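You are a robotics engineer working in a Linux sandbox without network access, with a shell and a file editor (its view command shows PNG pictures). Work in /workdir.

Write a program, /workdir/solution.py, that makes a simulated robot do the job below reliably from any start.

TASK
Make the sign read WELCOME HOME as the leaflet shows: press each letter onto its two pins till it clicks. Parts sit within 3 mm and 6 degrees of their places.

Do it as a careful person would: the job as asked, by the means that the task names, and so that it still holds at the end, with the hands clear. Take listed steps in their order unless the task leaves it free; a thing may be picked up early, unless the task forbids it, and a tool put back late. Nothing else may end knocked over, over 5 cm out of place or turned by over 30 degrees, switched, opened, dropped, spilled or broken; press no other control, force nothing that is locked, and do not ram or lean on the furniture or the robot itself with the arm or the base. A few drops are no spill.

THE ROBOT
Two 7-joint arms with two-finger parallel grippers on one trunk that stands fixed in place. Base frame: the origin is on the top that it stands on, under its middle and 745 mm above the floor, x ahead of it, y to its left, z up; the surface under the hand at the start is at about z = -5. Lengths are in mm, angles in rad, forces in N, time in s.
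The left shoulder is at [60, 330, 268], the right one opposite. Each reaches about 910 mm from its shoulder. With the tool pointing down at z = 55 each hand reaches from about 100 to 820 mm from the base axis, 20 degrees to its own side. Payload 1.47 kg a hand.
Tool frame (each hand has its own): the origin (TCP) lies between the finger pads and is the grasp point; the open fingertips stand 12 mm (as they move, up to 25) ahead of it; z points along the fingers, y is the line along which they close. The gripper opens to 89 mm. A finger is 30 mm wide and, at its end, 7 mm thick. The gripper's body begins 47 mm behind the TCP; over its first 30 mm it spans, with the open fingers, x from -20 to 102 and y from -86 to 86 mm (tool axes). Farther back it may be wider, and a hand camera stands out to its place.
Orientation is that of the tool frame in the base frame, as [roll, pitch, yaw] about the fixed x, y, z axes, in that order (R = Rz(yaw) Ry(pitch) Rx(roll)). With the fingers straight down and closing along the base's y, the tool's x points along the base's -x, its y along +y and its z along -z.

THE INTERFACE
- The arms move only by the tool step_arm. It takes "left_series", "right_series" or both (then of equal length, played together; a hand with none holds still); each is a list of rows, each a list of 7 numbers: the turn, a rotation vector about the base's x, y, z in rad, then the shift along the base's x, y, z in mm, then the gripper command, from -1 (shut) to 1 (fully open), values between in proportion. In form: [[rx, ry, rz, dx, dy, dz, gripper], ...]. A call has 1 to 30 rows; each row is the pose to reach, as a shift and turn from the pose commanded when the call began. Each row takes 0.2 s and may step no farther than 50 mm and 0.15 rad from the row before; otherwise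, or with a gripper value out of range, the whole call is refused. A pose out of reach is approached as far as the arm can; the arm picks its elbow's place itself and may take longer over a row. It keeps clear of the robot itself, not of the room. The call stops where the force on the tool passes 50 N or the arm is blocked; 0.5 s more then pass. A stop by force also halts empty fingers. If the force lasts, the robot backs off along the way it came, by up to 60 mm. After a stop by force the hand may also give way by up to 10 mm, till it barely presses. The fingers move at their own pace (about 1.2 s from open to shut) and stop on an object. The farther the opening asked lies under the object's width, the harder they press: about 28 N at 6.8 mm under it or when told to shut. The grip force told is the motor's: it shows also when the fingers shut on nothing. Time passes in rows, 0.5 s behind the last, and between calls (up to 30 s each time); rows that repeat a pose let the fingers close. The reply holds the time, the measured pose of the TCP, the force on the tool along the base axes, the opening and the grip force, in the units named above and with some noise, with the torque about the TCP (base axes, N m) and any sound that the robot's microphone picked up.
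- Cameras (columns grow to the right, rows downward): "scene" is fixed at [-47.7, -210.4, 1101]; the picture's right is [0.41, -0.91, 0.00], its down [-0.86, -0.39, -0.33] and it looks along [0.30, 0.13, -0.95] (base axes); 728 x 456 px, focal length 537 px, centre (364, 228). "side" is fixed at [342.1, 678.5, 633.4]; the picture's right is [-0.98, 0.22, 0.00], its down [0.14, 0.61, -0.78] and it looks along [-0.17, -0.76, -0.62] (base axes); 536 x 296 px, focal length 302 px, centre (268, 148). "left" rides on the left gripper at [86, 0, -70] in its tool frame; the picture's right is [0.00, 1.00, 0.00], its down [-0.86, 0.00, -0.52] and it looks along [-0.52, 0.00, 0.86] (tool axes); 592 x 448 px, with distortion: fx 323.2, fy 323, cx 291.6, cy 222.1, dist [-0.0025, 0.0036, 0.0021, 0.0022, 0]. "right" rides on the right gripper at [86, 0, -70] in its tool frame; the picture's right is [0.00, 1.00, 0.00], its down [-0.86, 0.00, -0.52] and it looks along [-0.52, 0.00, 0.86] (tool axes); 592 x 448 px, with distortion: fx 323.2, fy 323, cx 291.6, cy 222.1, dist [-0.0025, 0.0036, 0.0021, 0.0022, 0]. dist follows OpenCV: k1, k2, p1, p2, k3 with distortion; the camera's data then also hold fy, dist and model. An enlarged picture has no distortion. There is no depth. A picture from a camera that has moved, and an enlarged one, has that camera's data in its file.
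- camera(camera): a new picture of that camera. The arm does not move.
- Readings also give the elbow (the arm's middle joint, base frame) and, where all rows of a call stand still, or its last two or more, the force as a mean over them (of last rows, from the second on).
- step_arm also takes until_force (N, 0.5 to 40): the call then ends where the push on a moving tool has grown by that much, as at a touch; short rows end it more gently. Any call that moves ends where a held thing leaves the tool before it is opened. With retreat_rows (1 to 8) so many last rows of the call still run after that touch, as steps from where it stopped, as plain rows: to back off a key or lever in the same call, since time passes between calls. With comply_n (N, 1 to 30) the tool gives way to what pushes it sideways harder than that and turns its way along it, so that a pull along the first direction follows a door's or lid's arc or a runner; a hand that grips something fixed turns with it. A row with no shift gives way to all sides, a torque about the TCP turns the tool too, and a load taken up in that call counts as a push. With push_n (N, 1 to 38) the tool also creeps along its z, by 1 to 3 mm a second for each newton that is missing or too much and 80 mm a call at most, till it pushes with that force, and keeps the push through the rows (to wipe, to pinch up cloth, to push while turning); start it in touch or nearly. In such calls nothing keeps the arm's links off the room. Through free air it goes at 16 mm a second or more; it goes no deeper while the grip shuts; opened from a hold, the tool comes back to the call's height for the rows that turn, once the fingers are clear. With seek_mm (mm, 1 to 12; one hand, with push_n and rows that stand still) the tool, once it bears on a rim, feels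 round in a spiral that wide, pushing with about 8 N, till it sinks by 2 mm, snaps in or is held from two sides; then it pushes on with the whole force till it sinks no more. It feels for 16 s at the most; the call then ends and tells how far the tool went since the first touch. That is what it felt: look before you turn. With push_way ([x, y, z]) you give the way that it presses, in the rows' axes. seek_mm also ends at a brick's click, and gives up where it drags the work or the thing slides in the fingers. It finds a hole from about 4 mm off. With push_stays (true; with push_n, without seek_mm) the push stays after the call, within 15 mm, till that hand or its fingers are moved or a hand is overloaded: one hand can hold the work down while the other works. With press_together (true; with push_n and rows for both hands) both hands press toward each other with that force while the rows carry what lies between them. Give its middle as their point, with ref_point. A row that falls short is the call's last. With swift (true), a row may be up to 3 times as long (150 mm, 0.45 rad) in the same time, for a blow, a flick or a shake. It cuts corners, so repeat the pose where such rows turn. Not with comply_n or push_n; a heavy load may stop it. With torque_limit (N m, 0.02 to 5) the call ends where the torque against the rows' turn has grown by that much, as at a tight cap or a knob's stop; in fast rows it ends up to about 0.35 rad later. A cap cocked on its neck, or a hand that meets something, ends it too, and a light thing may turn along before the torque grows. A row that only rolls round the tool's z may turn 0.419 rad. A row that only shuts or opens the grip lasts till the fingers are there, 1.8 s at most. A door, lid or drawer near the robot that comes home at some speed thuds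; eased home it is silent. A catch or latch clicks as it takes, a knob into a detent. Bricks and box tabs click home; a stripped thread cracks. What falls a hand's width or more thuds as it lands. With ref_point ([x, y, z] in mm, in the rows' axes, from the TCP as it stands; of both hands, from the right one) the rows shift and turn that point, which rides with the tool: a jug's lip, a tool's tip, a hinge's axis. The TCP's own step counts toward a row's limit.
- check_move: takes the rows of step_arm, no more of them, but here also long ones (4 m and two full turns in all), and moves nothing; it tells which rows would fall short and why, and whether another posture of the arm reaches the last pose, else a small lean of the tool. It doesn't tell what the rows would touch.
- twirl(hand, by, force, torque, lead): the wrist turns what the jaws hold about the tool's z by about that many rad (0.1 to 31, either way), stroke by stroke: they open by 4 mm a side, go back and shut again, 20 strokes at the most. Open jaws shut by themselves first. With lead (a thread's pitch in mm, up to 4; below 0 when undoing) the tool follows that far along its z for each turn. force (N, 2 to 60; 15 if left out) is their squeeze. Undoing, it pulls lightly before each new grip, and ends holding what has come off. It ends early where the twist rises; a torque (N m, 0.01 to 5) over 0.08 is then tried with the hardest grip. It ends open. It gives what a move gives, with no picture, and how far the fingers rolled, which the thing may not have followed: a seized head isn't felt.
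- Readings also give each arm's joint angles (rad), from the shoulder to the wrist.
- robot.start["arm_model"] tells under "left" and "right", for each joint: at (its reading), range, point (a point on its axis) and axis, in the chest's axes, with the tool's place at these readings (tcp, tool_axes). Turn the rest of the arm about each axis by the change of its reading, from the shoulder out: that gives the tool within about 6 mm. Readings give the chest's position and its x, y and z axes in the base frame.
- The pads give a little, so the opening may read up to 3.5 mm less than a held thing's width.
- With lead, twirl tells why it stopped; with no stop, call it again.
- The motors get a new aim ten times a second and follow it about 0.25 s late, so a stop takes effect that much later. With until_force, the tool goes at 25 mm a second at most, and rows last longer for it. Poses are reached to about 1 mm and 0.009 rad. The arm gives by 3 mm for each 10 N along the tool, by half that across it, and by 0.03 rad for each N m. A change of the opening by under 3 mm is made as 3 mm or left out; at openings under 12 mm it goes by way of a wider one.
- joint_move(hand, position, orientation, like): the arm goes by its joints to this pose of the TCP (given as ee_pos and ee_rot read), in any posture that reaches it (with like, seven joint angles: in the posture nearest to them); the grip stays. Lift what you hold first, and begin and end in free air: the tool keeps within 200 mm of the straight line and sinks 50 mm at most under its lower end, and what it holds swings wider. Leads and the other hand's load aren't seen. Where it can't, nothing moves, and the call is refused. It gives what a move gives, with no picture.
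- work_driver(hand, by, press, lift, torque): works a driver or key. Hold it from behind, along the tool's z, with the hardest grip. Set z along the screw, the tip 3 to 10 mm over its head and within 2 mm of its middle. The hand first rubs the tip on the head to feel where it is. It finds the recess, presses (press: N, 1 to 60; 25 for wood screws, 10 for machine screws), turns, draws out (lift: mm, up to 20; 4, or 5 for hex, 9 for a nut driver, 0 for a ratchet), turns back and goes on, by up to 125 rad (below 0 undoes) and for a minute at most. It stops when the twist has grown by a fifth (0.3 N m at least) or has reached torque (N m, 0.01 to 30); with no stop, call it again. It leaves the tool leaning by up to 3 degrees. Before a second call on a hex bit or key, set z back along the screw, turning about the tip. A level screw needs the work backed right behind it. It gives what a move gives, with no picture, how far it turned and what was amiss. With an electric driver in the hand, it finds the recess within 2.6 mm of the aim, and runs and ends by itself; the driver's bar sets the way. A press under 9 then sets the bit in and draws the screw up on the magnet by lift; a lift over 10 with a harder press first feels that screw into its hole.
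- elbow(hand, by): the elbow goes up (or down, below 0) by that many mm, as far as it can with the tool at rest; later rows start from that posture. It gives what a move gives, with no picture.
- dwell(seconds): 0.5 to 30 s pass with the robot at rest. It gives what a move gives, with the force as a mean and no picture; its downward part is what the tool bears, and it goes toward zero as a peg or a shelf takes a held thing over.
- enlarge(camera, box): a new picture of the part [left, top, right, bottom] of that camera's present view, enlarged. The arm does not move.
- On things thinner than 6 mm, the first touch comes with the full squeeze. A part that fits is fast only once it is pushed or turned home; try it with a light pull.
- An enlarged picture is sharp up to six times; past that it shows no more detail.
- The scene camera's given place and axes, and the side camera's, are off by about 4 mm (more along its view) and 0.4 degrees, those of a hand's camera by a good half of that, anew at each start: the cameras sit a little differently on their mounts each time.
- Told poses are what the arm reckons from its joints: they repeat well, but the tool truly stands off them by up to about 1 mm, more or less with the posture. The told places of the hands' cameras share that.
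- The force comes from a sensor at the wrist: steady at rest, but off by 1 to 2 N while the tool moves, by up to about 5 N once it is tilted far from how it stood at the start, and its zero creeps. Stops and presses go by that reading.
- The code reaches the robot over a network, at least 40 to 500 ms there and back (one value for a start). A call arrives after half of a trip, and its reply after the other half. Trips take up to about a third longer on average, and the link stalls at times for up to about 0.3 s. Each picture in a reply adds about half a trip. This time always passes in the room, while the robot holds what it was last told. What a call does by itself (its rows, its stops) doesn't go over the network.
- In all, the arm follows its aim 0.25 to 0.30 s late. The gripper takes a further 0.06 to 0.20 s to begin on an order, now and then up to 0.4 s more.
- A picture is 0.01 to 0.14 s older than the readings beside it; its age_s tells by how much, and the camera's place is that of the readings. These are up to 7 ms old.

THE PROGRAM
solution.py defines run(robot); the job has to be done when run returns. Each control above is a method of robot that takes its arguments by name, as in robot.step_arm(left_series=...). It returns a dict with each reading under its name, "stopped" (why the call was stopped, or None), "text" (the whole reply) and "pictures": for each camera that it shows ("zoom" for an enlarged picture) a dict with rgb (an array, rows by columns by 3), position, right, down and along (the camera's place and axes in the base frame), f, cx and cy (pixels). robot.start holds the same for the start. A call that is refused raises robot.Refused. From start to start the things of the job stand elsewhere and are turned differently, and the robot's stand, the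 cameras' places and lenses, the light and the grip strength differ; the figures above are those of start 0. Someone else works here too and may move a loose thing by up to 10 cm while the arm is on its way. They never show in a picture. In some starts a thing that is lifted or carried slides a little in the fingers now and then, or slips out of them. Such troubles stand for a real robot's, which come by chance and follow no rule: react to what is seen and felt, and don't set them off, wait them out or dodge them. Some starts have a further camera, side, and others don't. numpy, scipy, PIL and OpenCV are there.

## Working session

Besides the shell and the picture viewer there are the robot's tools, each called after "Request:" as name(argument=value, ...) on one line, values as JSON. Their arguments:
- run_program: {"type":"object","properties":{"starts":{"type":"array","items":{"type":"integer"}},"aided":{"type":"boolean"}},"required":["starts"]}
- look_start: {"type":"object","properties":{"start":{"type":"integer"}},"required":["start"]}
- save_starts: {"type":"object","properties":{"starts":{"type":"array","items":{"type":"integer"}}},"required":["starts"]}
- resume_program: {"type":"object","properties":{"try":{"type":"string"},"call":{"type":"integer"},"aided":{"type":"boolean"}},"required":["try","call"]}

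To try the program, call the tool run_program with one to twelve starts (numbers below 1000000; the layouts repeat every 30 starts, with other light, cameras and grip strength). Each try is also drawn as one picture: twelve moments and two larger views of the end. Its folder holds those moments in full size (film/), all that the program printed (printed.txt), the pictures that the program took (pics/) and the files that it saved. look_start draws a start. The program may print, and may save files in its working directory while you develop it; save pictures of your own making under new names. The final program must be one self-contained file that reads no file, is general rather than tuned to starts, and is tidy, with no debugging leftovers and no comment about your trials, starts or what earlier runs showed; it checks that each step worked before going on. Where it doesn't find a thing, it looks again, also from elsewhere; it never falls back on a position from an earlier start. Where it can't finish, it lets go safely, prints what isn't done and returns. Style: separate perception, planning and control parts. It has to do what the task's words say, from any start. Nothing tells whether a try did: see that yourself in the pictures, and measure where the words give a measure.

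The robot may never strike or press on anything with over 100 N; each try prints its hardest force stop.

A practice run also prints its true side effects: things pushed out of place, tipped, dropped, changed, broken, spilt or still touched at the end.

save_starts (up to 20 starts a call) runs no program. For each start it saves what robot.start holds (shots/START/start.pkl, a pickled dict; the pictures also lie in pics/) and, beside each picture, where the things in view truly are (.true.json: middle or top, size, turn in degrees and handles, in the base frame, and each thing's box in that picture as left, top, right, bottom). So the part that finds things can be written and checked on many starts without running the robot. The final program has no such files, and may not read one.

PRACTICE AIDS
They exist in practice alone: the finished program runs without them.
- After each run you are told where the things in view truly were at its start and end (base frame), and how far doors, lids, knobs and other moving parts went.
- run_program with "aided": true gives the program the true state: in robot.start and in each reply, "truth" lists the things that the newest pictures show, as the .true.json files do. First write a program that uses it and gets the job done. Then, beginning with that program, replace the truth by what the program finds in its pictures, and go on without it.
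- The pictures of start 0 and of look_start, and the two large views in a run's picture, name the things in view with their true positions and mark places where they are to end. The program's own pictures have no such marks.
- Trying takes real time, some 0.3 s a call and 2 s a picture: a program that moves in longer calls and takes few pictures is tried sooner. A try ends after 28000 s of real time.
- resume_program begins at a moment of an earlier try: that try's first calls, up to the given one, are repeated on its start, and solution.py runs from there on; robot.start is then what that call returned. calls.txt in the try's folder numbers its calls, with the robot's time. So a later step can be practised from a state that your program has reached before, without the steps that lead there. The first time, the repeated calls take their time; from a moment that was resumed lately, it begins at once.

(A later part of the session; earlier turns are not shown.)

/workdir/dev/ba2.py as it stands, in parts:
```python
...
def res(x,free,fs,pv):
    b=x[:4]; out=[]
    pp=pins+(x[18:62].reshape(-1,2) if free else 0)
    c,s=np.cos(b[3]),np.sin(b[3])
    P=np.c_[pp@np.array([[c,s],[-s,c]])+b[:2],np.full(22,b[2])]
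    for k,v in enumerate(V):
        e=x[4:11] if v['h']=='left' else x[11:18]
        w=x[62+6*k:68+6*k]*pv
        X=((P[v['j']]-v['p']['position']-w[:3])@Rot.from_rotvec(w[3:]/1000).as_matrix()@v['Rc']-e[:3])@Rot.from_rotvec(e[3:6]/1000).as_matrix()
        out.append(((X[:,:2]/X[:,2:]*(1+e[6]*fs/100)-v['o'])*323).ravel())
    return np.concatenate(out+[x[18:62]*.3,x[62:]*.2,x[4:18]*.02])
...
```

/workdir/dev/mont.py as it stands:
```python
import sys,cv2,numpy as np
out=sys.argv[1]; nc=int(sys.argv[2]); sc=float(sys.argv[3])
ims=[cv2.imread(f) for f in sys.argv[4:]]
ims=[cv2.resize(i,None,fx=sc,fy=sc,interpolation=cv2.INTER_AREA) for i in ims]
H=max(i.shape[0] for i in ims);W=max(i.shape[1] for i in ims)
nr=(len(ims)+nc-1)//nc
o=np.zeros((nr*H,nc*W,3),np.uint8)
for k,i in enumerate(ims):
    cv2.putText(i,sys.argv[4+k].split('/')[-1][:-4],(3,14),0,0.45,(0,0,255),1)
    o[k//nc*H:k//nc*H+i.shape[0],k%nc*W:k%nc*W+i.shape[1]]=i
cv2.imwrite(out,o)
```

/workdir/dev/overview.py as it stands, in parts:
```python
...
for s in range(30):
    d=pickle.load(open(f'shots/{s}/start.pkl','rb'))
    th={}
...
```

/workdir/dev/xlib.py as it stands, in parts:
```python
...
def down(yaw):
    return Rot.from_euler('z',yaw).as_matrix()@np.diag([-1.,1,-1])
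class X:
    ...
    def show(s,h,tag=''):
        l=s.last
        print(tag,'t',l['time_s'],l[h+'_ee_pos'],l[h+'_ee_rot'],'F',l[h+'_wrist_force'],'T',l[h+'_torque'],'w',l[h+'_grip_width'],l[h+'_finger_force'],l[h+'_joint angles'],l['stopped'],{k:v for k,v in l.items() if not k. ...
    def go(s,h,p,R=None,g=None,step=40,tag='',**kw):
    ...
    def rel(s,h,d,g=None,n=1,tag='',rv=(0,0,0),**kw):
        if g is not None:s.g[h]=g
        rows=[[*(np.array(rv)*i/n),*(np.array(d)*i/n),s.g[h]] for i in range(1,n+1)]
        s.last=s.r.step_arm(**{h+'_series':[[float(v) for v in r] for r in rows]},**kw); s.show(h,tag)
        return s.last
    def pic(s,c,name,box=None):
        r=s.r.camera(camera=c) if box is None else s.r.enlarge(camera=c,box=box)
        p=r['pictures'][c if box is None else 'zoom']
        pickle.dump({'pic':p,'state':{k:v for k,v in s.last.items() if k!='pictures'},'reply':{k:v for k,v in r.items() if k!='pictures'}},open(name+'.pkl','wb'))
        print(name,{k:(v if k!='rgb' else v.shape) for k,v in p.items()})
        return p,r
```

View /workdir/dev/m.png

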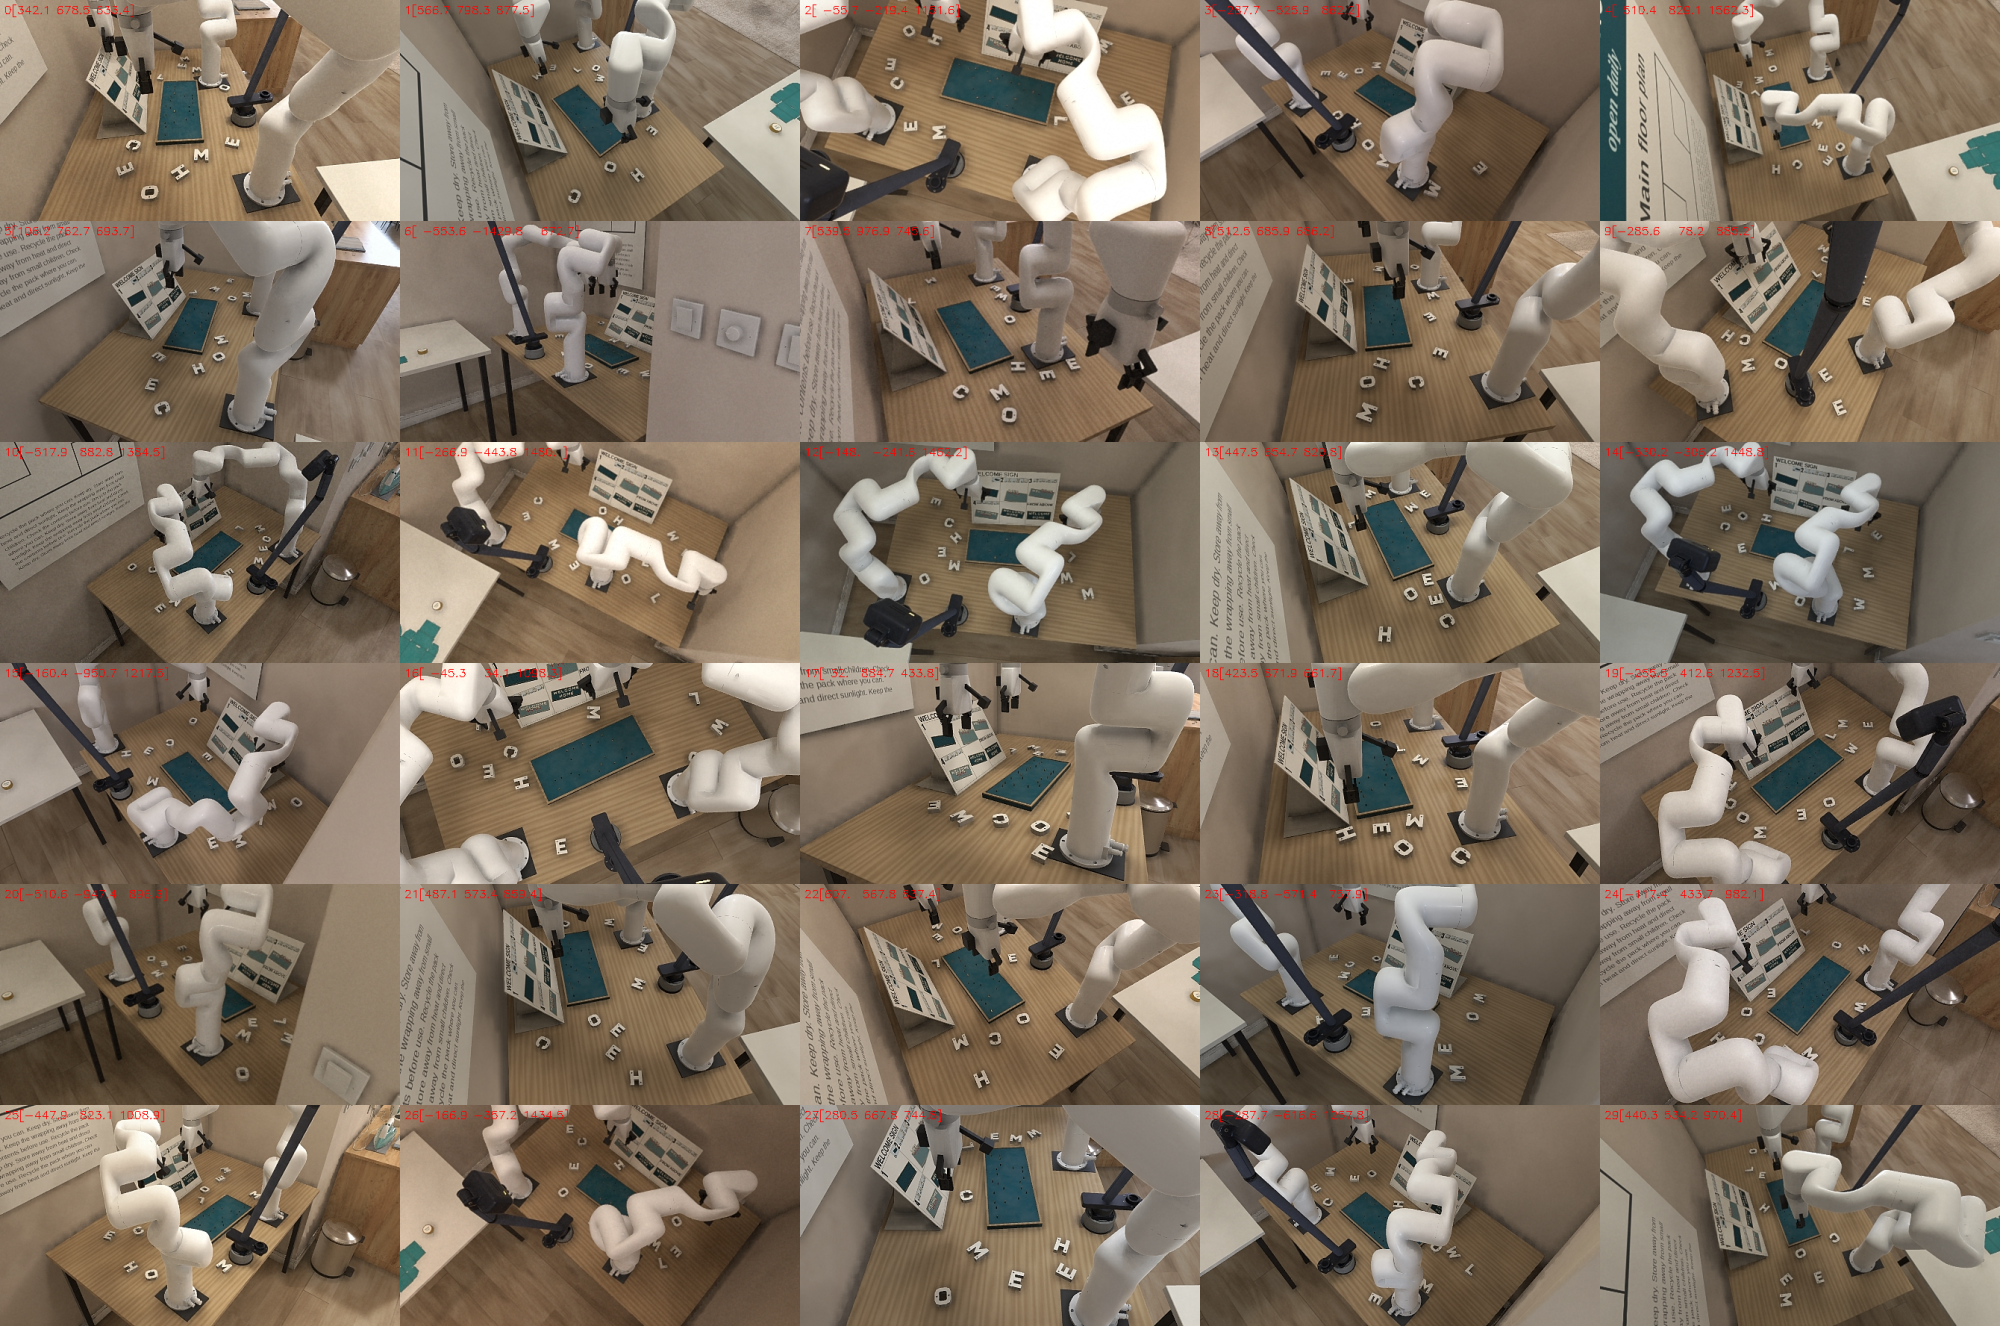

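```bash
cd /workdir; cat > dev/carve.py <<'E'
import pickle,cv2,numpy as np,sys
from scipy.spatial.transform import Rotation as Rot
PT=np.array([[0,0,0],[0,0,0],[0,0,293],[52.5,0,293],[-25,0,635.5],[-25,0,635.5],[-101,0,732.5]],float)
AX=np.array([[0,0,1],[0,1,0]]*4,float)[:7]
def frames(q):
    R=np.eye(3);t=np.array([60,-330,268.]);o=[(R,t)]
    for j in range(7):
        Q=Rot.from_rotvec(AX[j]*q[j]).as_matrix(); t=t+R@(PT[j]-Q@PT[j]); R=R@Q; o.append((R,t))
    return o
def proj(p,P):
    d=P-p['position']; z=d@p['along']
    return p['cx']+p['f']*(d@p['right'])/z,p['cy']+p['f']*(d@p['down'])/z,z
V=[];ms=[]
for s in range(30):
    d=pickle.load(open(f'shots/{s}/start.pkl','rb'))
    for c in ('scene','side'):
        p=d['pictures'][c]; im=cv2.GaussianBlur(p['rgb'].astype(np.float32),(0,0),.8)+3
        sat=np.log(im[...,0]/im[...,2])
        u,v,z=proj(p,np.c_[np.random.uniform(100,600,3000),np.random.uniform(-500,400,3000),np.zeros(3000)])
        ok=(u>0)&(v>0)&(u<im.shape[1]-1)&(v<im.shape[0]-1)
        w=np.percentile(sat[v[ok].astype(int),u[ok].astype(int)],75)
        bg=((sat>w-.2)&(im[...,0]>60))|((sat<w-1.1)&(im[...,1]>im[...,0]*1.3))
        V.append((d,p,bg,im[...,0]>95)); ms.append(cv2.resize(np.where(bg[...,None],0,p['rgb']).astype(np.uint8),(240,150)))
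cv2.imwrite('dev/m2.png',np.vstack([np.hstack(ms[i:i+6]) for i in range(0,30,6)]))
def carve(link,lo,hi,st,hands):
    g=np.stack(np.meshgrid(*[np.arange(a,b+1,st) for a,b in zip(lo,hi)],indexing='ij'),-1).astype(np.float32); sh=g.shape[:3]; g=g.reshape(-1,3)
    cnt=np.zeros(len(g))
    for d,p,bg,br in V:
        for h in hands:
            if link>=0:
                R,t=frames(d[h+'_joint angles'])[link]; P=(g@R.T+t)*[1,1 if h=='right' else -1,1]
            else: P=g
            u,v,z=proj(p,P); u=np.round(u).astype(int);v=np.round(v).astype(int)
            ok=(z>0)&(u>=0)&(v>=0)&(u<bg.shape[1])&(v<bg.shape[0])
            cnt[ok]+=bg[v[ok],u[ok]]
    return cnt.reshape(sh)
def draw(c,lo,hi,st,sc,name,th):
    outs=[]
    for ax,(a,b) in ((1,(0,2)),(0,(1,2))):
        m=c.min(ax); im=np.clip(255-m*255/th,0,255).astype(np.uint8).T[::-1]
        im=cv2.cvtColor(cv2.resize(im,None,fx=st*sc,fy=st*sc,interpolation=cv2.INTER_LINEAR),cv2.COLOR_GRAY2BGR)
        G=50 if sc>=1 else 100
        for x in range(-1000,1001,G):
            if lo[a]<=x<=hi[a]: X=int((x-lo[a]+st/2)*sc); cv2.line(im,(X,0),(X,2000),(0,160,0),1); cv2.putText(im,str(x),(X,22),0,.35,(0,0,255),1)
            if lo[b]<=x<=hi[b]: Y=int((hi[b]-x+st/2)*sc); cv2.line(im,(0,Y),(2000,Y),(0,160,0),1); cv2.putText(im,str(x),(0,Y),0,.35,(0,0,255),1)
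        cv2.putText(im,name+' '+'xyz'[a]+'z',(0,10),0,.45,(0,255,255),1); outs.append(im)
    return np.hstack(outs)
if __name__=='__main__':
    rows=[]
    for link,c in ((0,(0,0,-160)),(1,(0,0,-40)),(2,(0,0,80)),(3,(0,0,260)),(4,(0,0,380)),(5,(-20,0,560)),(6,(-60,0,660)),(7,(-100,0,800))):
        lo=np.array(c)-140;hi=np.array(c)+140
        rows.append(np.hstack([draw(carve(link,lo,hi,5,[h]),lo,hi,5,1,f'{h}{link}',5) for h in ('right','left')]))
    cv2.imwrite('dev/m.png',np.hstack([np.vstack(rows[:4]),np.vstack(rows[4:])]))
    lo=np.array([-400,-150,0]);hi=np.array([150,150,900])
    cv2.imwrite('dev/m3.png',draw(carve(-1,lo,hi,5,['right']),lo,hi,5,1,'mast',4))
E
time python3 dev/carve.py
```

```text
real	0m8.247s
user	0m15.093s
sys	0m0.687s
```

View /workdir/dev/m.png

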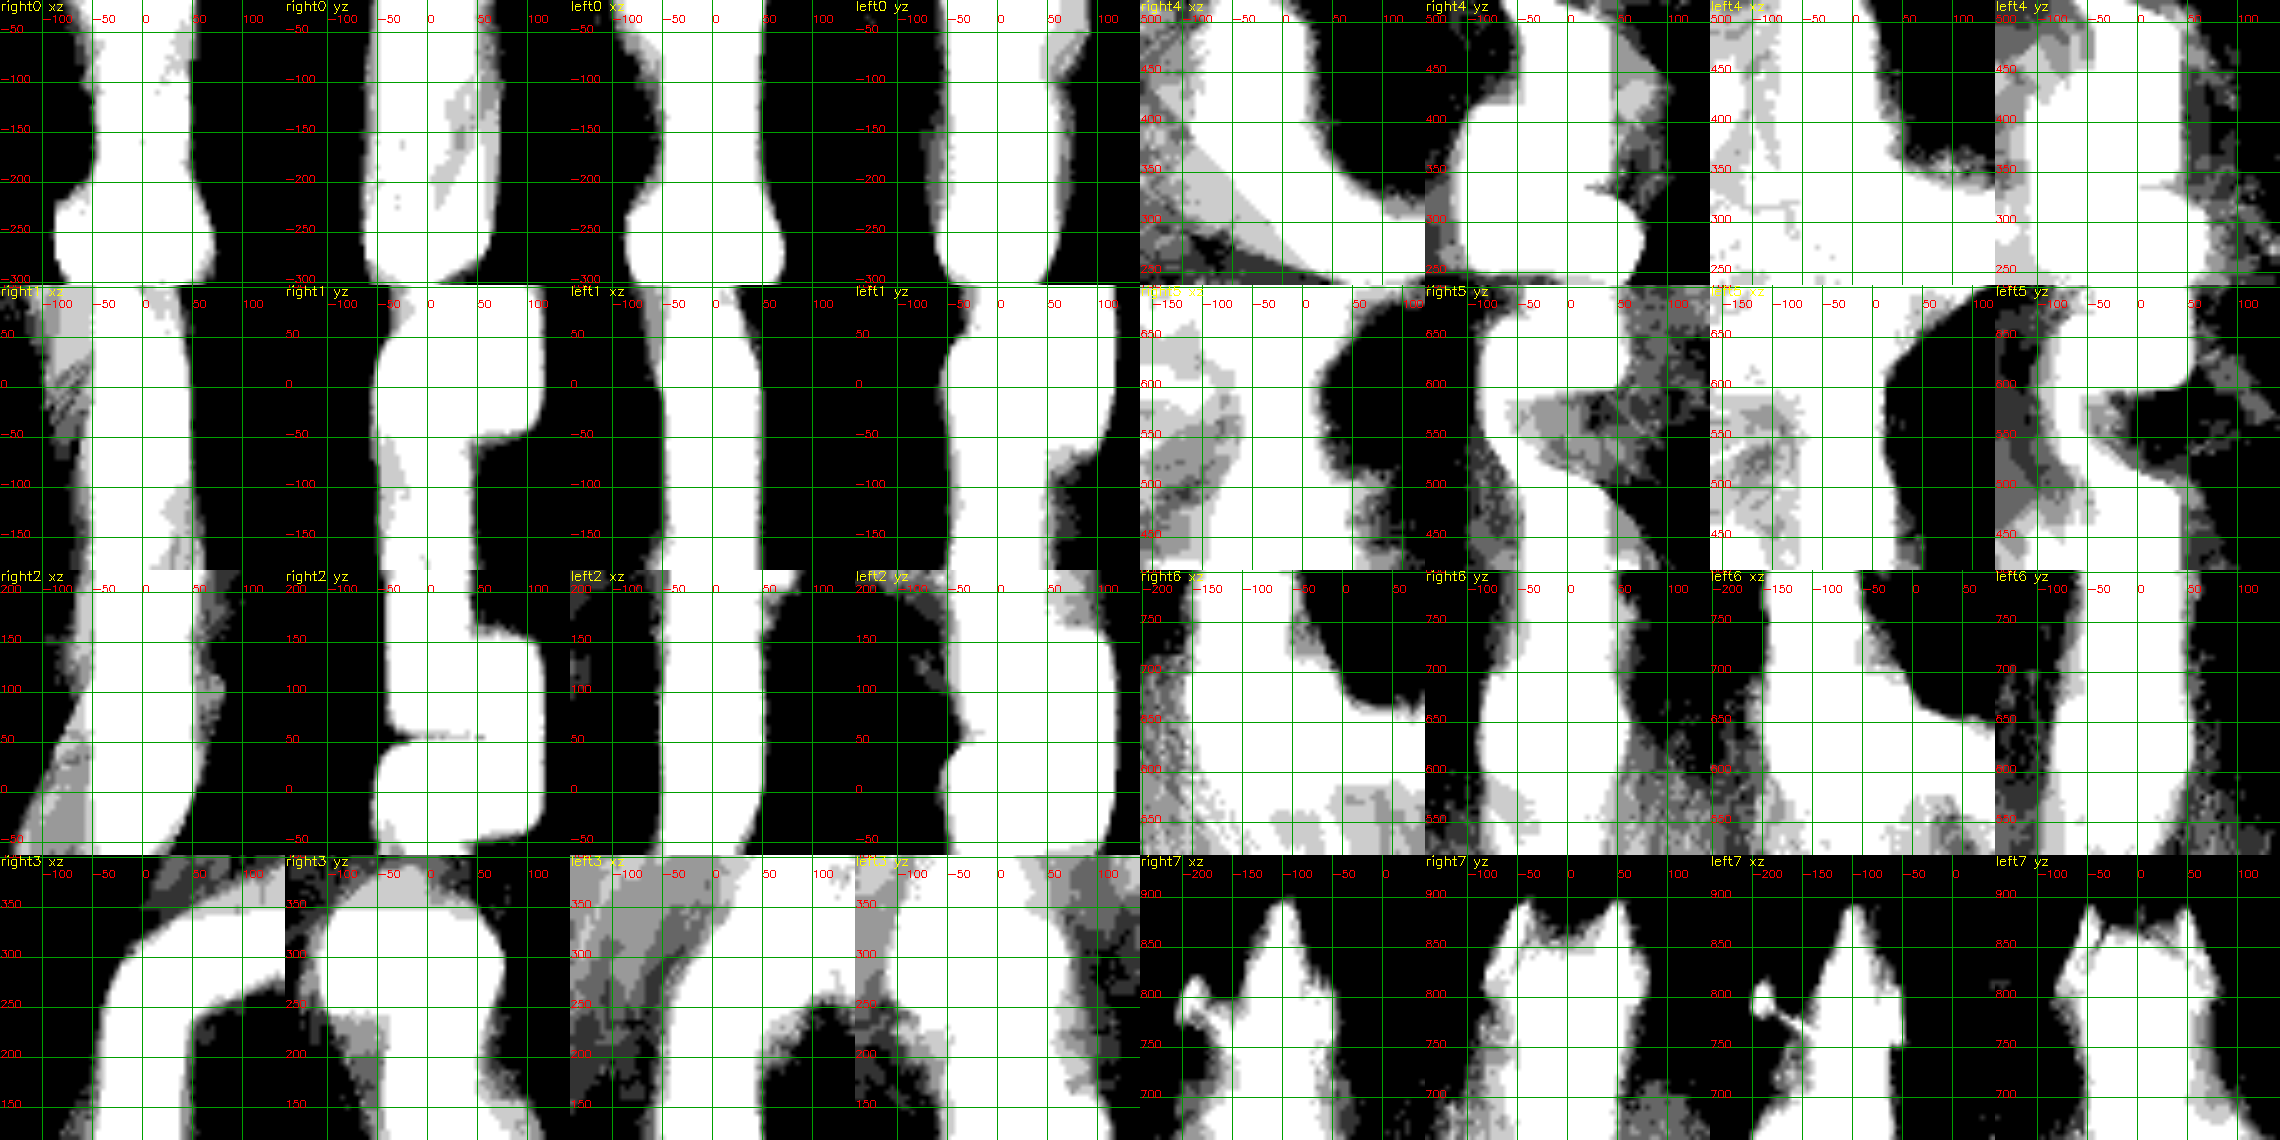

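View /workdir/dev/m3.png

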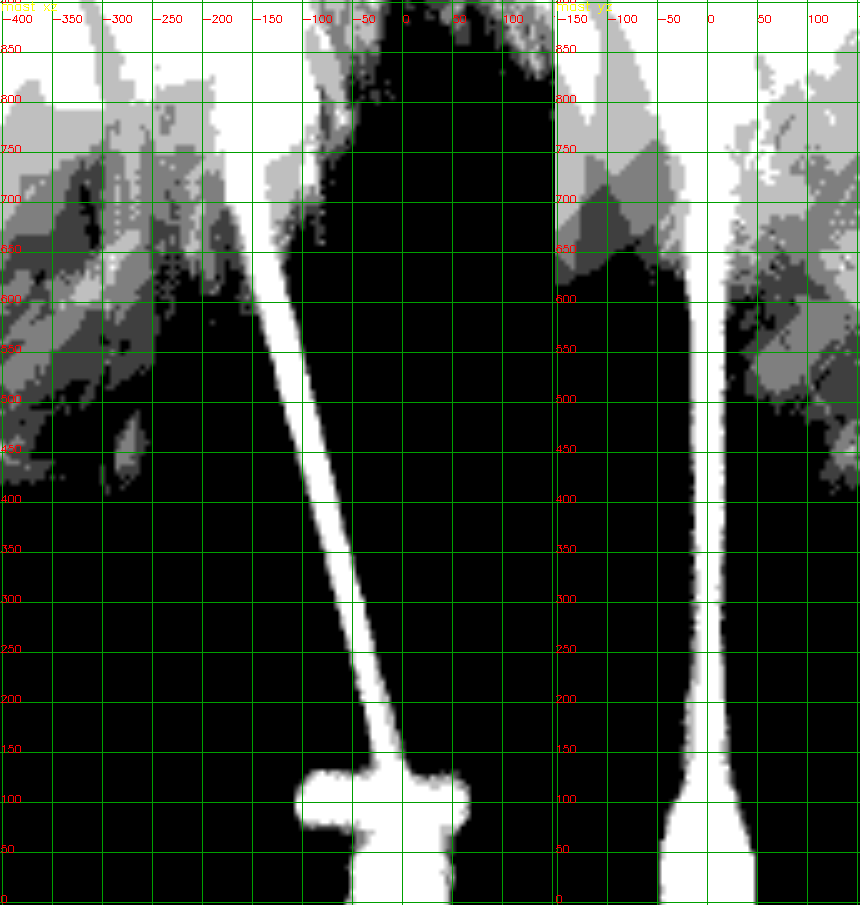

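```bash
cd /workdir; cat > dev/room.py <<'E'
import pickle,cv2,numpy as np
def proj(p,P):
    d=P-p['position']; z=d@p['along']; z=np.where(z>1,z,1e-6)
    return (p['cx']+p['f']*(d@p['right'])/z).astype(np.float32),(p['cy']+p['f']*(d@p['down'])/z).astype(np.float32)
o=[]
for s,c in ((2,'scene'),(5,'scene'),(12,'scene'),(26,'scene'),(9,'scene'),(4,'scene')):
    p=pickle.load(open(f'shots/{s}/start.pkl','rb'))['pictures'][c]
    for z in (-5,-745):
        y,x=np.meshgrid(np.arange(1300,-1400,-5.),np.arange(1100,-500,-5.))
        im=cv2.remap(p['rgb'][...,::-1],*proj(p,np.stack([x,y,x*0+z],-1)),cv2.INTER_LINEAR)
        for v in range(-1200,1300,200):
            cv2.line(im,((1300-v)//5,0),((1300-v)//5,999),(0,160,0),1);cv2.putText(im,str(v),((1300-v)//5,10),0,.33,(0,255,255),1)
            cv2.line(im,(0,(1100-v)//5),(999,(1100-v)//5),(0,160,0),1);cv2.putText(im,str(v),(0,(1100-v)//5),0,.33,(0,255,255),1)
        cv2.putText(im,f'{s} z{z}',(40,310),0,.5,(0,0,255),1)
        o.append(im)
cv2.imwrite('dev/m.png',np.vstack([np.hstack(o[i:i+4]) for i in (0,4,8)]))
E
python3 dev/room.py
```

```text
(no output)
```

View /workdir/dev/m.png

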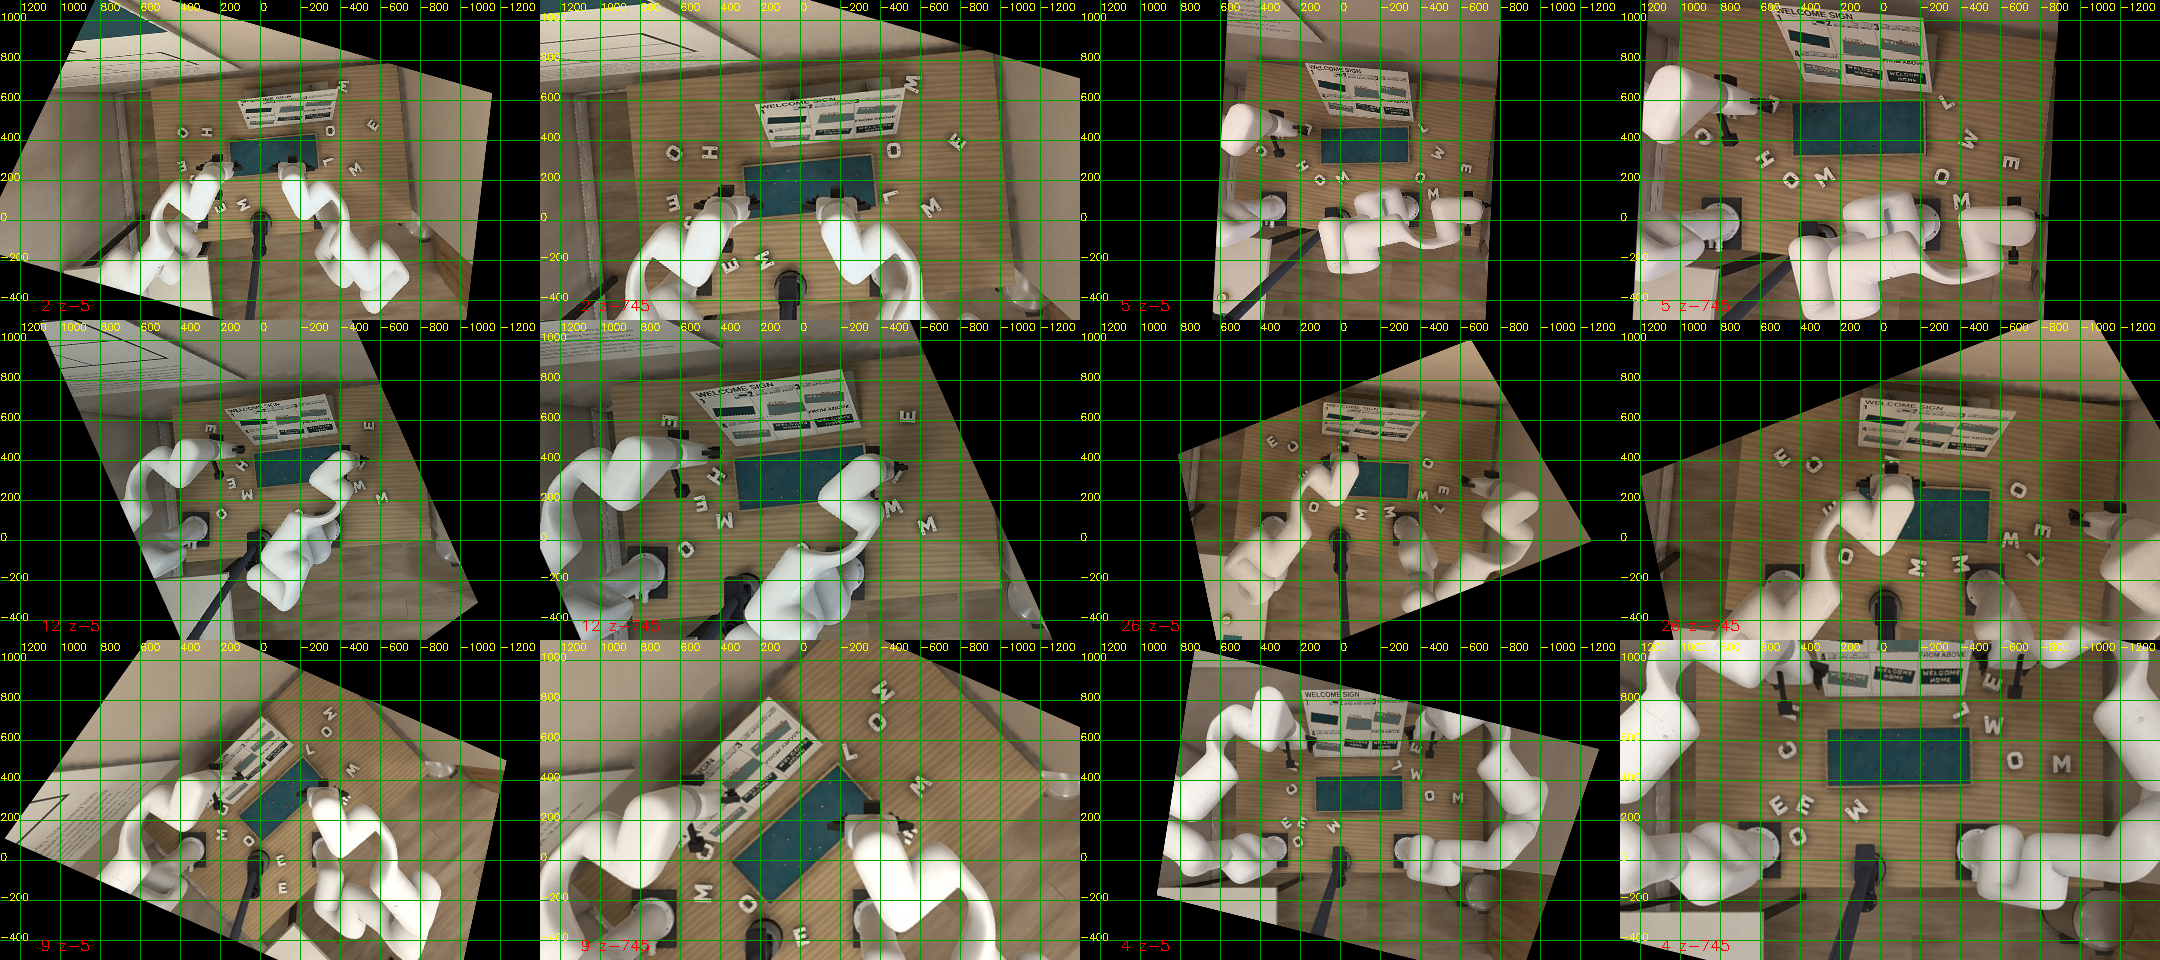

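```bash
cd /workdir; mkdir -p src; cat > dev/kin0.py <<'E'
SHOULDER = np.array([60.0, -330.0, 268.0])
JOINT_POINTS = np.array([[0, 0, 0], [0, 0, 0], [0, 0, 293], [52.5, 0, 293], [-25, 0, 635.5], [-25, 0, 635.5], [-101, 0, 732.5]], float)
TCP0=np.array([-101,0,882.3]); T0=np.diag([-1.,-1,1])
LIM=np.array([[-3.05433, 3.05433], [-2.02458, 2.05949], [-3.05433, 3.05433], [-0.05236, 3.15905], [-3.05433, 3.05433], [-1.65806, 3.10669], [-3.05433, 3.05433]])
def rz(a):
    a=np.asarray(a,float);c,s,o=np.cos(a),np.sin(a),np.zeros_like(a)
    return np.stack([c,-s,o,s,c,o,o,o,o+1],-1).reshape(a.shape+(3,3))
def ry(a):
    a=np.asarray(a,float);c,s,o=np.cos(a),np.sin(a),np.zeros_like(a)
    return np.stack([c,o,s,o,o+1,o,-s,o,c],-1).reshape(a.shape+(3,3))
def wrap(a): return (a+np.pi)%(2*np.pi)-np.pi
def ik(h,p,R):
    M=np.diag([1,1 if h=='right' else -1,1.]); p=M@p-SHOULDER; R7=M@R@M@T0
    q7=np.arange(-3,3,.02); R6=R7@rz(-q7)
    d=p-149.8*R7[:,2]+R6@[76,0,-97]; a6=R6[:,:,1]; D=np.linalg.norm(d,axis=1)
    with np.errstate(invalid='ignore'):
        q4=np.arccos((D**2-297.666**2-351.159**2)/(2*297.666*351.159))+.39983
        w=[52.5,0,293]+ry(q4)@[-77.5,0,342.5]; beta=np.arctan2(w[:,0],w[:,2])
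        f=d/D[:,None]; k=(a6*f).sum(1); b=a6-k[:,None]*f; n=np.linalg.norm(b,axis=1); b/=n[:,None]
        c=-k/(np.tan(q4-beta)*n); out=[]
        for sg in (1,-1):
            fx=c[:,None]*b+sg*np.sqrt(1-c*c)[:,None]*np.cross(f,b)
            R3=np.stack([fx,np.cross(f,fx),f],-1)@ry(-beta)
            W=np.swapaxes(R3@ry(q4),1,2)@R6
            q5=np.arctan2(-W[:,0,1],W[:,1,1]);q6=np.arctan2(-W[:,2,0],W[:,2,2])
            for s in (1,-1):
                out.append(np.stack([np.arctan2(s*R3[:,1,2],s*R3[:,0,2]),s*np.arccos(R3[:,2,2]),np.arctan2(s*R3[:,2,1],-s*R3[:,2,0]),q4,q5,q6,q7],1))
    q=np.concatenate(out); q=q[((q>LIM[:,0])&(q<LIM[:,1])).all(1)]
    return q[np.argsort(q[:,2]**2+q[:,4]**2)]
def jm(x,h,p,R,q=None):
    if q is None:q=ik(h,np.array(p,float),R)[0]
    t=time.time()
    try:
        x.last=x.r.joint_move(hand=h,position=[float(v) for v in p],orientation=Rot.from_matrix(R).as_euler('xyz').tolist(),like=q.tolist()); x.show(h,f'JM {p} {q}')
    except x.r.Refused as e: print('REFUSED',p,q,e)
E
cat dev/xlib.py dev/kin0.py > solution.py; cat >> solution.py <<'E'
def run(robot):
    x=X(robot)
    x.go('right',[415,-203,380])
    jm(x,'right',[330,-450,300],down(0.5)); print(x.last['text'])
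    jm(x,'left',[371,123,300],down(0))
    jm(x,'left',[380,350,100],down(1.57))
    x.last=robot.dwell(seconds=.5); x.show('left','dw')
    x.last=robot.dwell(seconds=.5); x.show('left','dw')
    for d in ([0,0,0],[.3,0,0],[.3,0,0],[0,.3,0],[0,-.3,0],[-.6,0,0],[0,0,-10],[0,0,-10],[0,0,20],[40,0,0],[-40,0,0],[0,40,0],[0,-40,0]):
        x.rel('left',d,n=2,tag=str(d))
        x.last=robot.dwell(seconds=.5); print('   ',x.last['left_ee_pos'],x.last['left_ee_rot'])
    for g in (1,.6,.35,.1,-.2,-.6,-1):
        x.go('left',[380,350,24],down(1.57),g=g); x.rel('left',[0,0,0],n=2)
        x.rel('left',[0,0,-24],n=24,until_force=3,tag=f'touch {g}')
        x.rel('left',[0,0,40],n=2)
        x.pic('left',f'G{g}')
    for p,y in (([380,350,100],3.1),([300,100,100],-2),([200,-100,100],0),([200,-100,-20],0),([590,-100,100],0)):
        if p[2]>0 and p[0]<500: jm(x,'left',p,down(y))
E
sed -i "s/if not k.startswith(('left_','right_','chest'))/if not k.startswith(('left_','right_','chest','left joints','right joints'))/" solution.py dev/xlib.py
```

```text
(no output)
```

Request:
run_program(starts=[22], aided=true)

```text
start 22: the program ran to its end; ended at 108 s after 70 calls; force stops 0; side effects: none; picture: runs/005_start22/film.png
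truly, at the start (base frame, mm): sign board middle [305.0, -66.0, 5.0], turned -89.0 degrees; wooden w letter middle [319.0, -515.0, 0.0], turned 141.0 degrees; wooden e letter middle [110.0, -87.0, 0.0], turned 157.0 degrees; wooden l letter middle [440.0, -256.0, 0.0], turned -17.0 degrees; wooden c letter middle [409.0, 227.0, 0.0], turned -26.0 degrees; wooden o letter middle [240.0, -423.0, 0.0], turned 98.0 degrees; wooden m letter middle [527.0, 168.0, 0.0], turned -8.0 degrees; wooden e letter middle [352.0, -427.0, 0.0], turned 15.0 degrees; wooden h letter middle [529.0, 330.0, 0.0], turned -7.0 degrees; wooden o letter middle [267.0, 215.0, 0.0], turned 71.0 degrees; wooden m letter middle [544.0, -413.0, 0.0], turned 86.0 degrees; wooden e letter middle [246.0, 395.0, 0.0], turned -77.0 degrees; sign leaflet middle [597.0, -124.0, 124.0], turned -93.0 degrees
truly, at the end (base frame, mm): sign board middle [305.0, -66.0, 5.0], turned -89.0 degrees; wooden w letter middle [319.0, -515.0, 0.0], turned 141.0 degrees; wooden e letter middle [110.0, -87.0, 0.0], turned 157.0 degrees; wooden l letter middle [440.0, -256.0, 0.0], turned -17.0 degrees; wooden c letter middle [409.0, 227.0, 0.0], turned -26.0 degrees; wooden o letter middle [240.0, -423.0, 0.0], turned 98.0 degrees; wooden m letter middle [527.0, 168.0, 0.0], turned -8.0 degrees; wooden e letter middle [352.0, -427.0, 0.0], turned 15.0 degrees; wooden h letter middle [529.0, 330.0, 0.0], turned -7.0 degrees; wooden o letter middle [267.0, 215.0, 0.0], turned 71.0 degrees; wooden m letter middle [544.0, -413.0, 0.0], turned 86.0 degrees; wooden e letter middle [246.0, 395.0, 0.0], turned -77.0 degrees; sign leaflet middle [597.0, -124.0, 124.0], turned -93.0 degrees
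s line, as far along as the tool got"} []
 t 89.7 [379.2, 349.9, 57.1] [3.14, 0.003, -1.574] F [0.2, 0.4, 0.2] T [-0.05, 0.04, 0.01] w 17.8 0.1 [-0.033, -0.145, -0.03, 2.779, -0.014, 0.51, -1.625] None {} []
G-0.6 {'position': array([378.7, 264.8, 127.2]), 'right': array([-1.,  0.,  0.]), 'down': array([0.  , 0.85, 0.52]), 'along': array([ 0.  ,  0.52, -0.85]), 'f': 323.2, 'cx': 291.6, 'cy': 222.1, 'fy': 323.0, 'dist': array([-0.,  0.,  0.,  0.,  0.]), 'model': 'radial', 'age_s': 0.102, 'rgb': (448, 592, 3)}
 t 91.6 [379.8, 349.9, 23.8] [-3.142, -0.005, -1.574] F [0.4, 0.2, 0.2] T [-0.03, 0.07, 0.0] w 0.0 22.7 [-0.026, -0.016, -0.038, 2.786, 0.014, 0.37, -1.651] None {} []
 t 92.7 [379.9, 350.0, 23.9] [-3.14, -0.005, -1.574] F [0.4, 0.2, 0.2] T [-0.02, 0.07, 0.01] w 0.0 22.9 [-0.026, -0.016, -0.038, 2.786, 0.014, 0.37, -1.651] None {} []
touch -1 t 95.5 [379.9, 350.1, 16.1] [-3.14, -0.005, -1.574] F [0.7, 0.0, 0.3] T [0.01, 0.09, 0.0] w 0.0 22.6 [-0.024, 0.017, -0.037, 2.786, 0.019, 0.339, -1.655] stopped in row 10 (left hand): the force on the tool changed by as much as was asked; the commanded pose now lies on the row's line, as far along as the tool got {'stopped in row 10 (left hand)': "the force on the tool changed by as much as was asked; the commanded pose now lies on the row's line, as far along as the tool got"} []
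 t 96.6 [379.3, 350.2, 56.5] [-3.14, -0.005, -1.574] F [0.3, 0.2, 0.3] T [-0.03, 0.05, 0.0] w 0.0 22.3 [-0.028, -0.143, -0.038, 2.78, 0.0, 0.501, -1.641] None {} []
G-1 {'position': array([378.8, 265.6, 127.2]), 'right': array([-1.,  0., -0.]), 'down': array([0.  , 0.86, 0.51]), 'along': array([ 0.  ,  0.51, -0.86]), 'f': 323.2, 'cx': 291.6, 'cy': 222.1, 'fy': 323.0, 'dist': array([-0.,  0.,  0.,  0.,  0.]), 'model': 'radial', 'age_s': 0.113, 'rgb': (448, 592, 3)}
JM [380, 350, 100] [-0.05 -0.28 -0.01  2.74 -0.01  0.68 -0.1 ] t 99.6 [380.4, 350.1, 100.1] [3.141, 0.002, -0.044] F [0.3, 0.0, 0.3] T [0.0, 0.05, 0.01] w 0.0 23.1 [-0.052, -0.281, -0.01, 2.74, -0.005, 0.684, -0.101] None {} []
JM [300, 100, 100] [ 0.74 -0.24  0.02  2.7   0.01  0.68  1.9 ] t 102.8 [300.1, 100.1, 99.9] [-3.142, -0.005, 1.14] F [0.2, 0.4, 0.4] T [-0.04, 0.04, 0.0] w 0.0 22.5 [0.728, -0.239, 0.04, 2.704, 0.007, 0.681, 1.902] None {} []
JM [200, -100, 100] [ 1.22  0.13  0.04  2.28 -0.01  0.73 -1.88] t 107.9 [200.6, -100.3, 100.3] [3.14, -0.002, 3.141] F [0.2, 0.2, 0.6] T [-0.03, 0.03, 0.01] w 0.0 23.1 [1.161, 0.134, 0.094, 2.279, -0.017, 0.731, -1.874] None {} []
```

```bash
cd /workdir/runs/005_start22; grep -vE "^G|^left_|^right_|^chest" printed.txt | sed 's/ T \[[^]]*\]//' | cut -c1-215 | head -38; grep touch printed.txt | cut -c1-140; python3 ../../dev/mont.py /workdir/dev/m.png 3 .8 $(ls pics/*_left.png | sed -n '2p;5p;8p')
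```

```text
 t 1.1 [414.9, -203.0, 380.4] [3.142, 0.0, -3.141] F [0.1, -0.1, 0.0] w 88.9 0.0 [1.147, -0.424, -0.613, 1.927, -0.239, 1.567, -2.564] None {} []
JM [330, -450, 300] [-0.43 -0.63  0.01  2.39  0.    1.38  2.22] t 7.4 [329.8, -450.5, 300.1] [3.138, 0.005, -2.644] F [-0.2, 0.1, -0.1] w 88.9 0.1 [-0.422, -0.635, -0.002, 2.395, 0.005, 1.382, 2.22] None {} []
time_s: 7.4
JM [371, 123, 300] [ 0.57 -0.36  0.02  2.19  0.01  1.31 -2.56] t 8.9 [370.6, 122.9, 299.6] [3.14, 0.0, 3.14] F [0.2, 0.2, 0.5] w 88.9 0.0 [0.572, -0.358, 0.014, 2.192, 0.005, 1.309, -2.56] None {} []
JM [380, 350, 100] [-0.08 -0.28  0.02  2.74  0.01  0.68 -1.64] t 10.9 [379.6, 350.2, 99.3] [3.141, 0.0, -1.566] F [0.0, -0.2, -0.2] w 88.9 0.0 [-0.061, -0.283, -0.002, 2.745, -0.002, 0.679, -1.627] None {} []
dw t 12.1 [379.4, 350.0, 100.4] [-3.141, 0.002, -1.574] F [0.3, 0.2, 0.2] w 88.9 0.0 [-0.061, -0.284, -0.002, 2.744, -0.002, 0.682, -1.635] None {} []
dw t 13.3 [379.4, 350.0, 100.4] [-3.141, 0.002, -1.574] F [0.3, 0.2, 0.3] w 88.9 0.0 [-0.061, -0.284, -0.002, 2.744, -0.002, 0.682, -1.635] None {} []
[0, 0, 0] t 14.4 [379.4, 350.0, 100.4] [-3.141, 0.002, -1.574] F [0.2, 0.3, 0.2] w 88.9 0.1 [-0.061, -0.284, -0.002, 2.744, -0.002, 0.682, -1.635] None {} []
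    [379.4, 350.0, 100.4] [-3.141, 0.002, -1.574]
[0.3, 0, 0] t 16.8 [379.4, 350.0, 100.4] [-3.141, 0.002, -1.574] F [0.3, 0.3, 0.2] w 88.9 0.0 [-0.061, -0.284, -0.002, 2.744, -0.002, 0.682, -1.635] None {} []
    [379.4, 350.0, 100.4] [-3.141, 0.002, -1.574]
[0.3, 0, 0] t 19.2 [380.6, 350.5, 100.4] [-3.141, 0.002, -1.574] F [0.3, 0.3, 0.1] w 88.9 0.1 [-0.061, -0.281, -0.003, 2.74, -0.003, 0.682, -1.635] None {} []
    [380.6, 350.5, 100.4] [-3.141, 0.002, -1.574]
[0, 0.3, 0] t 21.6 [380.6, 350.5, 100.4] [-3.141, 0.002, -1.574] F [0.3, 0.2, 0.2] w 88.9 0.0 [-0.061, -0.281, -0.003, 2.74, -0.003, 0.682, -1.635] None {} []
    [380.6, 350.5, 100.4] [-3.141, 0.002, -1.574]
[0, -0.3, 0] t 23.9 [380.6, 350.5, 100.4] [-3.141, 0.002, -1.574] F [0.2, 0.3, 0.2] w 88.9 0.1 [-0.061, -0.281, -0.003, 2.74, -0.003, 0.682, -1.635] None {} []
    [380.6, 350.5, 100.4] [-3.141, 0.002, -1.574]
[-0.6, 0, 0] t 26.4 [379.7, 350.0, 100.3] [-3.141, 0.002, -1.574] F [0.1, 0.2, 0.1] w 88.9 0.1 [-0.061, -0.284, -0.002, 2.744, -0.002, 0.682, -1.634] None {} []
    [379.8, 350.0, 100.3] [-3.141, 0.002, -1.574]
[0, 0, -10] t 29.0 [379.3, 350.1, 89.8] [3.14, 0.0, -1.574] F [0.4, 0.2, 0.7] w 88.9 0.0 [-0.059, -0.253, -0.003, 2.754, -0.003, 0.642, -1.634] None {} []
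    [379.6, 350.1, 90.1] [-3.141, 0.002, -1.574]
[0, 0, -10] t 31.4 [379.9, 350.0, 79.6] [-3.141, 0.0, -1.574] F [0.4, 0.1, 0.4] w 88.9 0.0 [-0.059, -0.22, -0.003, 2.763, -0.003, 0.6, -1.634] None {} []
    [379.8, 350.0, 79.8] [-3.141, 0.002, -1.574]
[0, 0, 20] t 33.8 [380.4, 350.1, 100.7] [-3.14, 0.002, -1.574] F [0.2, 0.5, 0.2] w 88.9 0.0 [-0.058, -0.284, -0.005, 2.742, -0.003, 0.681, -1.634] None {} []
    [380.1, 350.1, 100.2] [-3.141, 0.002, -1.574]
[40, 0, 0] t 36.2 [420.4, 350.1, 99.8] [3.14, 0.0, -1.574] F [0.2, 0.5, 0.5] w 88.9 0.0 [-0.051, -0.141, -0.003, 2.608, -0.002, 0.677, -1.628] None {} []
    [420.0, 350.2, 99.8] [-3.141, 0.002, -1.574]
[-40, 0, 0] t 38.7 [380.1, 350.3, 99.9] [-3.14, 0.002, -1.574] F [0.4, 0.6, 0.3] w 88.9 0.1 [-0.052, -0.283, -0.01, 2.744, -0.007, 0.679, -1.632] None {} []
    [380.5, 350.3, 99.9] [-3.141, 0.002, -1.574]
[0, 40, 0] t 41.1 [379.8, 390.2, 99.6] [-3.141, 0.0, -1.574] F [0.3, 0.2, 0.3] w 88.9 0.0 [-0.105, -0.265, -0.087, 2.728, -0.035, 0.679, -1.735] None {} []
    [379.9, 389.9, 99.6] [-3.141, 0.002, -1.574]
[0, -40, 0] t 43.6 [380.1, 350.0, 99.7] [-3.141, 0.002, -1.574] F [0.3, 0.0, 0.1] w 88.9 0.1 [-0.047, -0.283, -0.014, 2.744, -0.01, 0.679, -1.627] None {} []
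    [380.1, 350.4, 99.7] [-3.141, 0.002, -1.574]
 t 46.0 [379.5, 349.7, 24.2] [3.14, 0.0, -1.574] F [0.4, 0.2, 0.0] w 88.9 0.1 [-0.04, -0.016, -0.021, 2.786, -0.003, 0.374, -1.632] None {} []
 t 47.1 [379.5, 349.7, 24.2] [-3.141, 0.0, -1.574] F [0.3, 0.1, 0.2] w 88.9 0.0 [-0.04, -0.017, -0.021, 2.787, -0.003, 0.372, -1.632] None {} []
touch 1 t 52.4 [379.7, 349.7, 3.8] [-3.141, 0.0, -1.574] F [0.5, 0.3, 0.4] w 88.9 0.3 [-0.04, 0.068, -0.021, 2.784, 0.003, 0.29, -1.637] stopped in row 22 (left hand): the force on the tool changed by as much as was
 t 53.5 [379.2, 349.6, 43.7] [-3.141, 0.002, -1.574] F [0.5, 0.1, 0.0] w 88.9 0.1 [-0.04, -0.096, -0.021, 2.786, -0.007, 0.452, -1.63] None {} []
 t 55.3 [380.4, 350.0, 24.4] [-3.141, 0.0, -1.566] F [0.2, 0.0, 0.6] w 70.7 0.1 [-0.04, -0.014, -0.023, 2.784, -0.003, 0.372, -1.625] None {} []
touch 1 t 52.4 [379.7, 349.7, 3.8] [-3.141, 0.0, -1.574] F [0.5, 0.3, 0.4] T [-0.04, 0.06, 0.0] w 88.9 0.3 [-0.04, 0.068, -0.021, 2.784, 0.0
touch 0.6 t 60.5 [380.6, 350.1, 10.2] [-3.141, 0.0, -1.566] F [0.5, 0.1, 0.9] T [-0.02, 0.07, -0.01] w 70.7 0.1 [-0.04, 0.044, -0.021, 2.782
touch 0.35 t 67.8 [380.8, 350.3, 13.1] [3.138, -0.011, -1.574] F [0.2, 0.0, 1.0] T [0.0, 0.05, 0.01] w 59.8 0.0 [-0.035, 0.033, -0.028, 2.77
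touch 0.1 t 75.0 [380.4, 349.9, 14.8] [-3.142, 0.005, -1.574] F [0.6, 0.2, 0.5] T [-0.04, 0.08, 0.01] w 48.6 0.0 [-0.038, 0.024, -0.023, 2.7
touch -0.2 t 82.0 [380.7, 349.8, 16.3] [-3.141, 0.005, -1.565] F [0.5, 0.2, 0.8] T [-0.05, 0.06, 0.0] w 36.0 0.1 [-0.037, 0.017, -0.024, 2.7
touch -0.6 t 88.6 [380.1, 350.0, 17.0] [3.14, 0.001, -1.574] F [0.5, 0.2, 0.6] T [-0.01, 0.09, 0.01] w 17.8 0.1 [-0.033, 0.014, -0.03, 2.784
touch -1 t 95.5 [379.9, 350.1, 16.1] [-3.14, -0.005, -1.574] F [0.7, 0.0, 0.3] T [0.01, 0.09, 0.0] w 0.0 22.6 [-0.024, 0.017, -0.037, 2.786,
```

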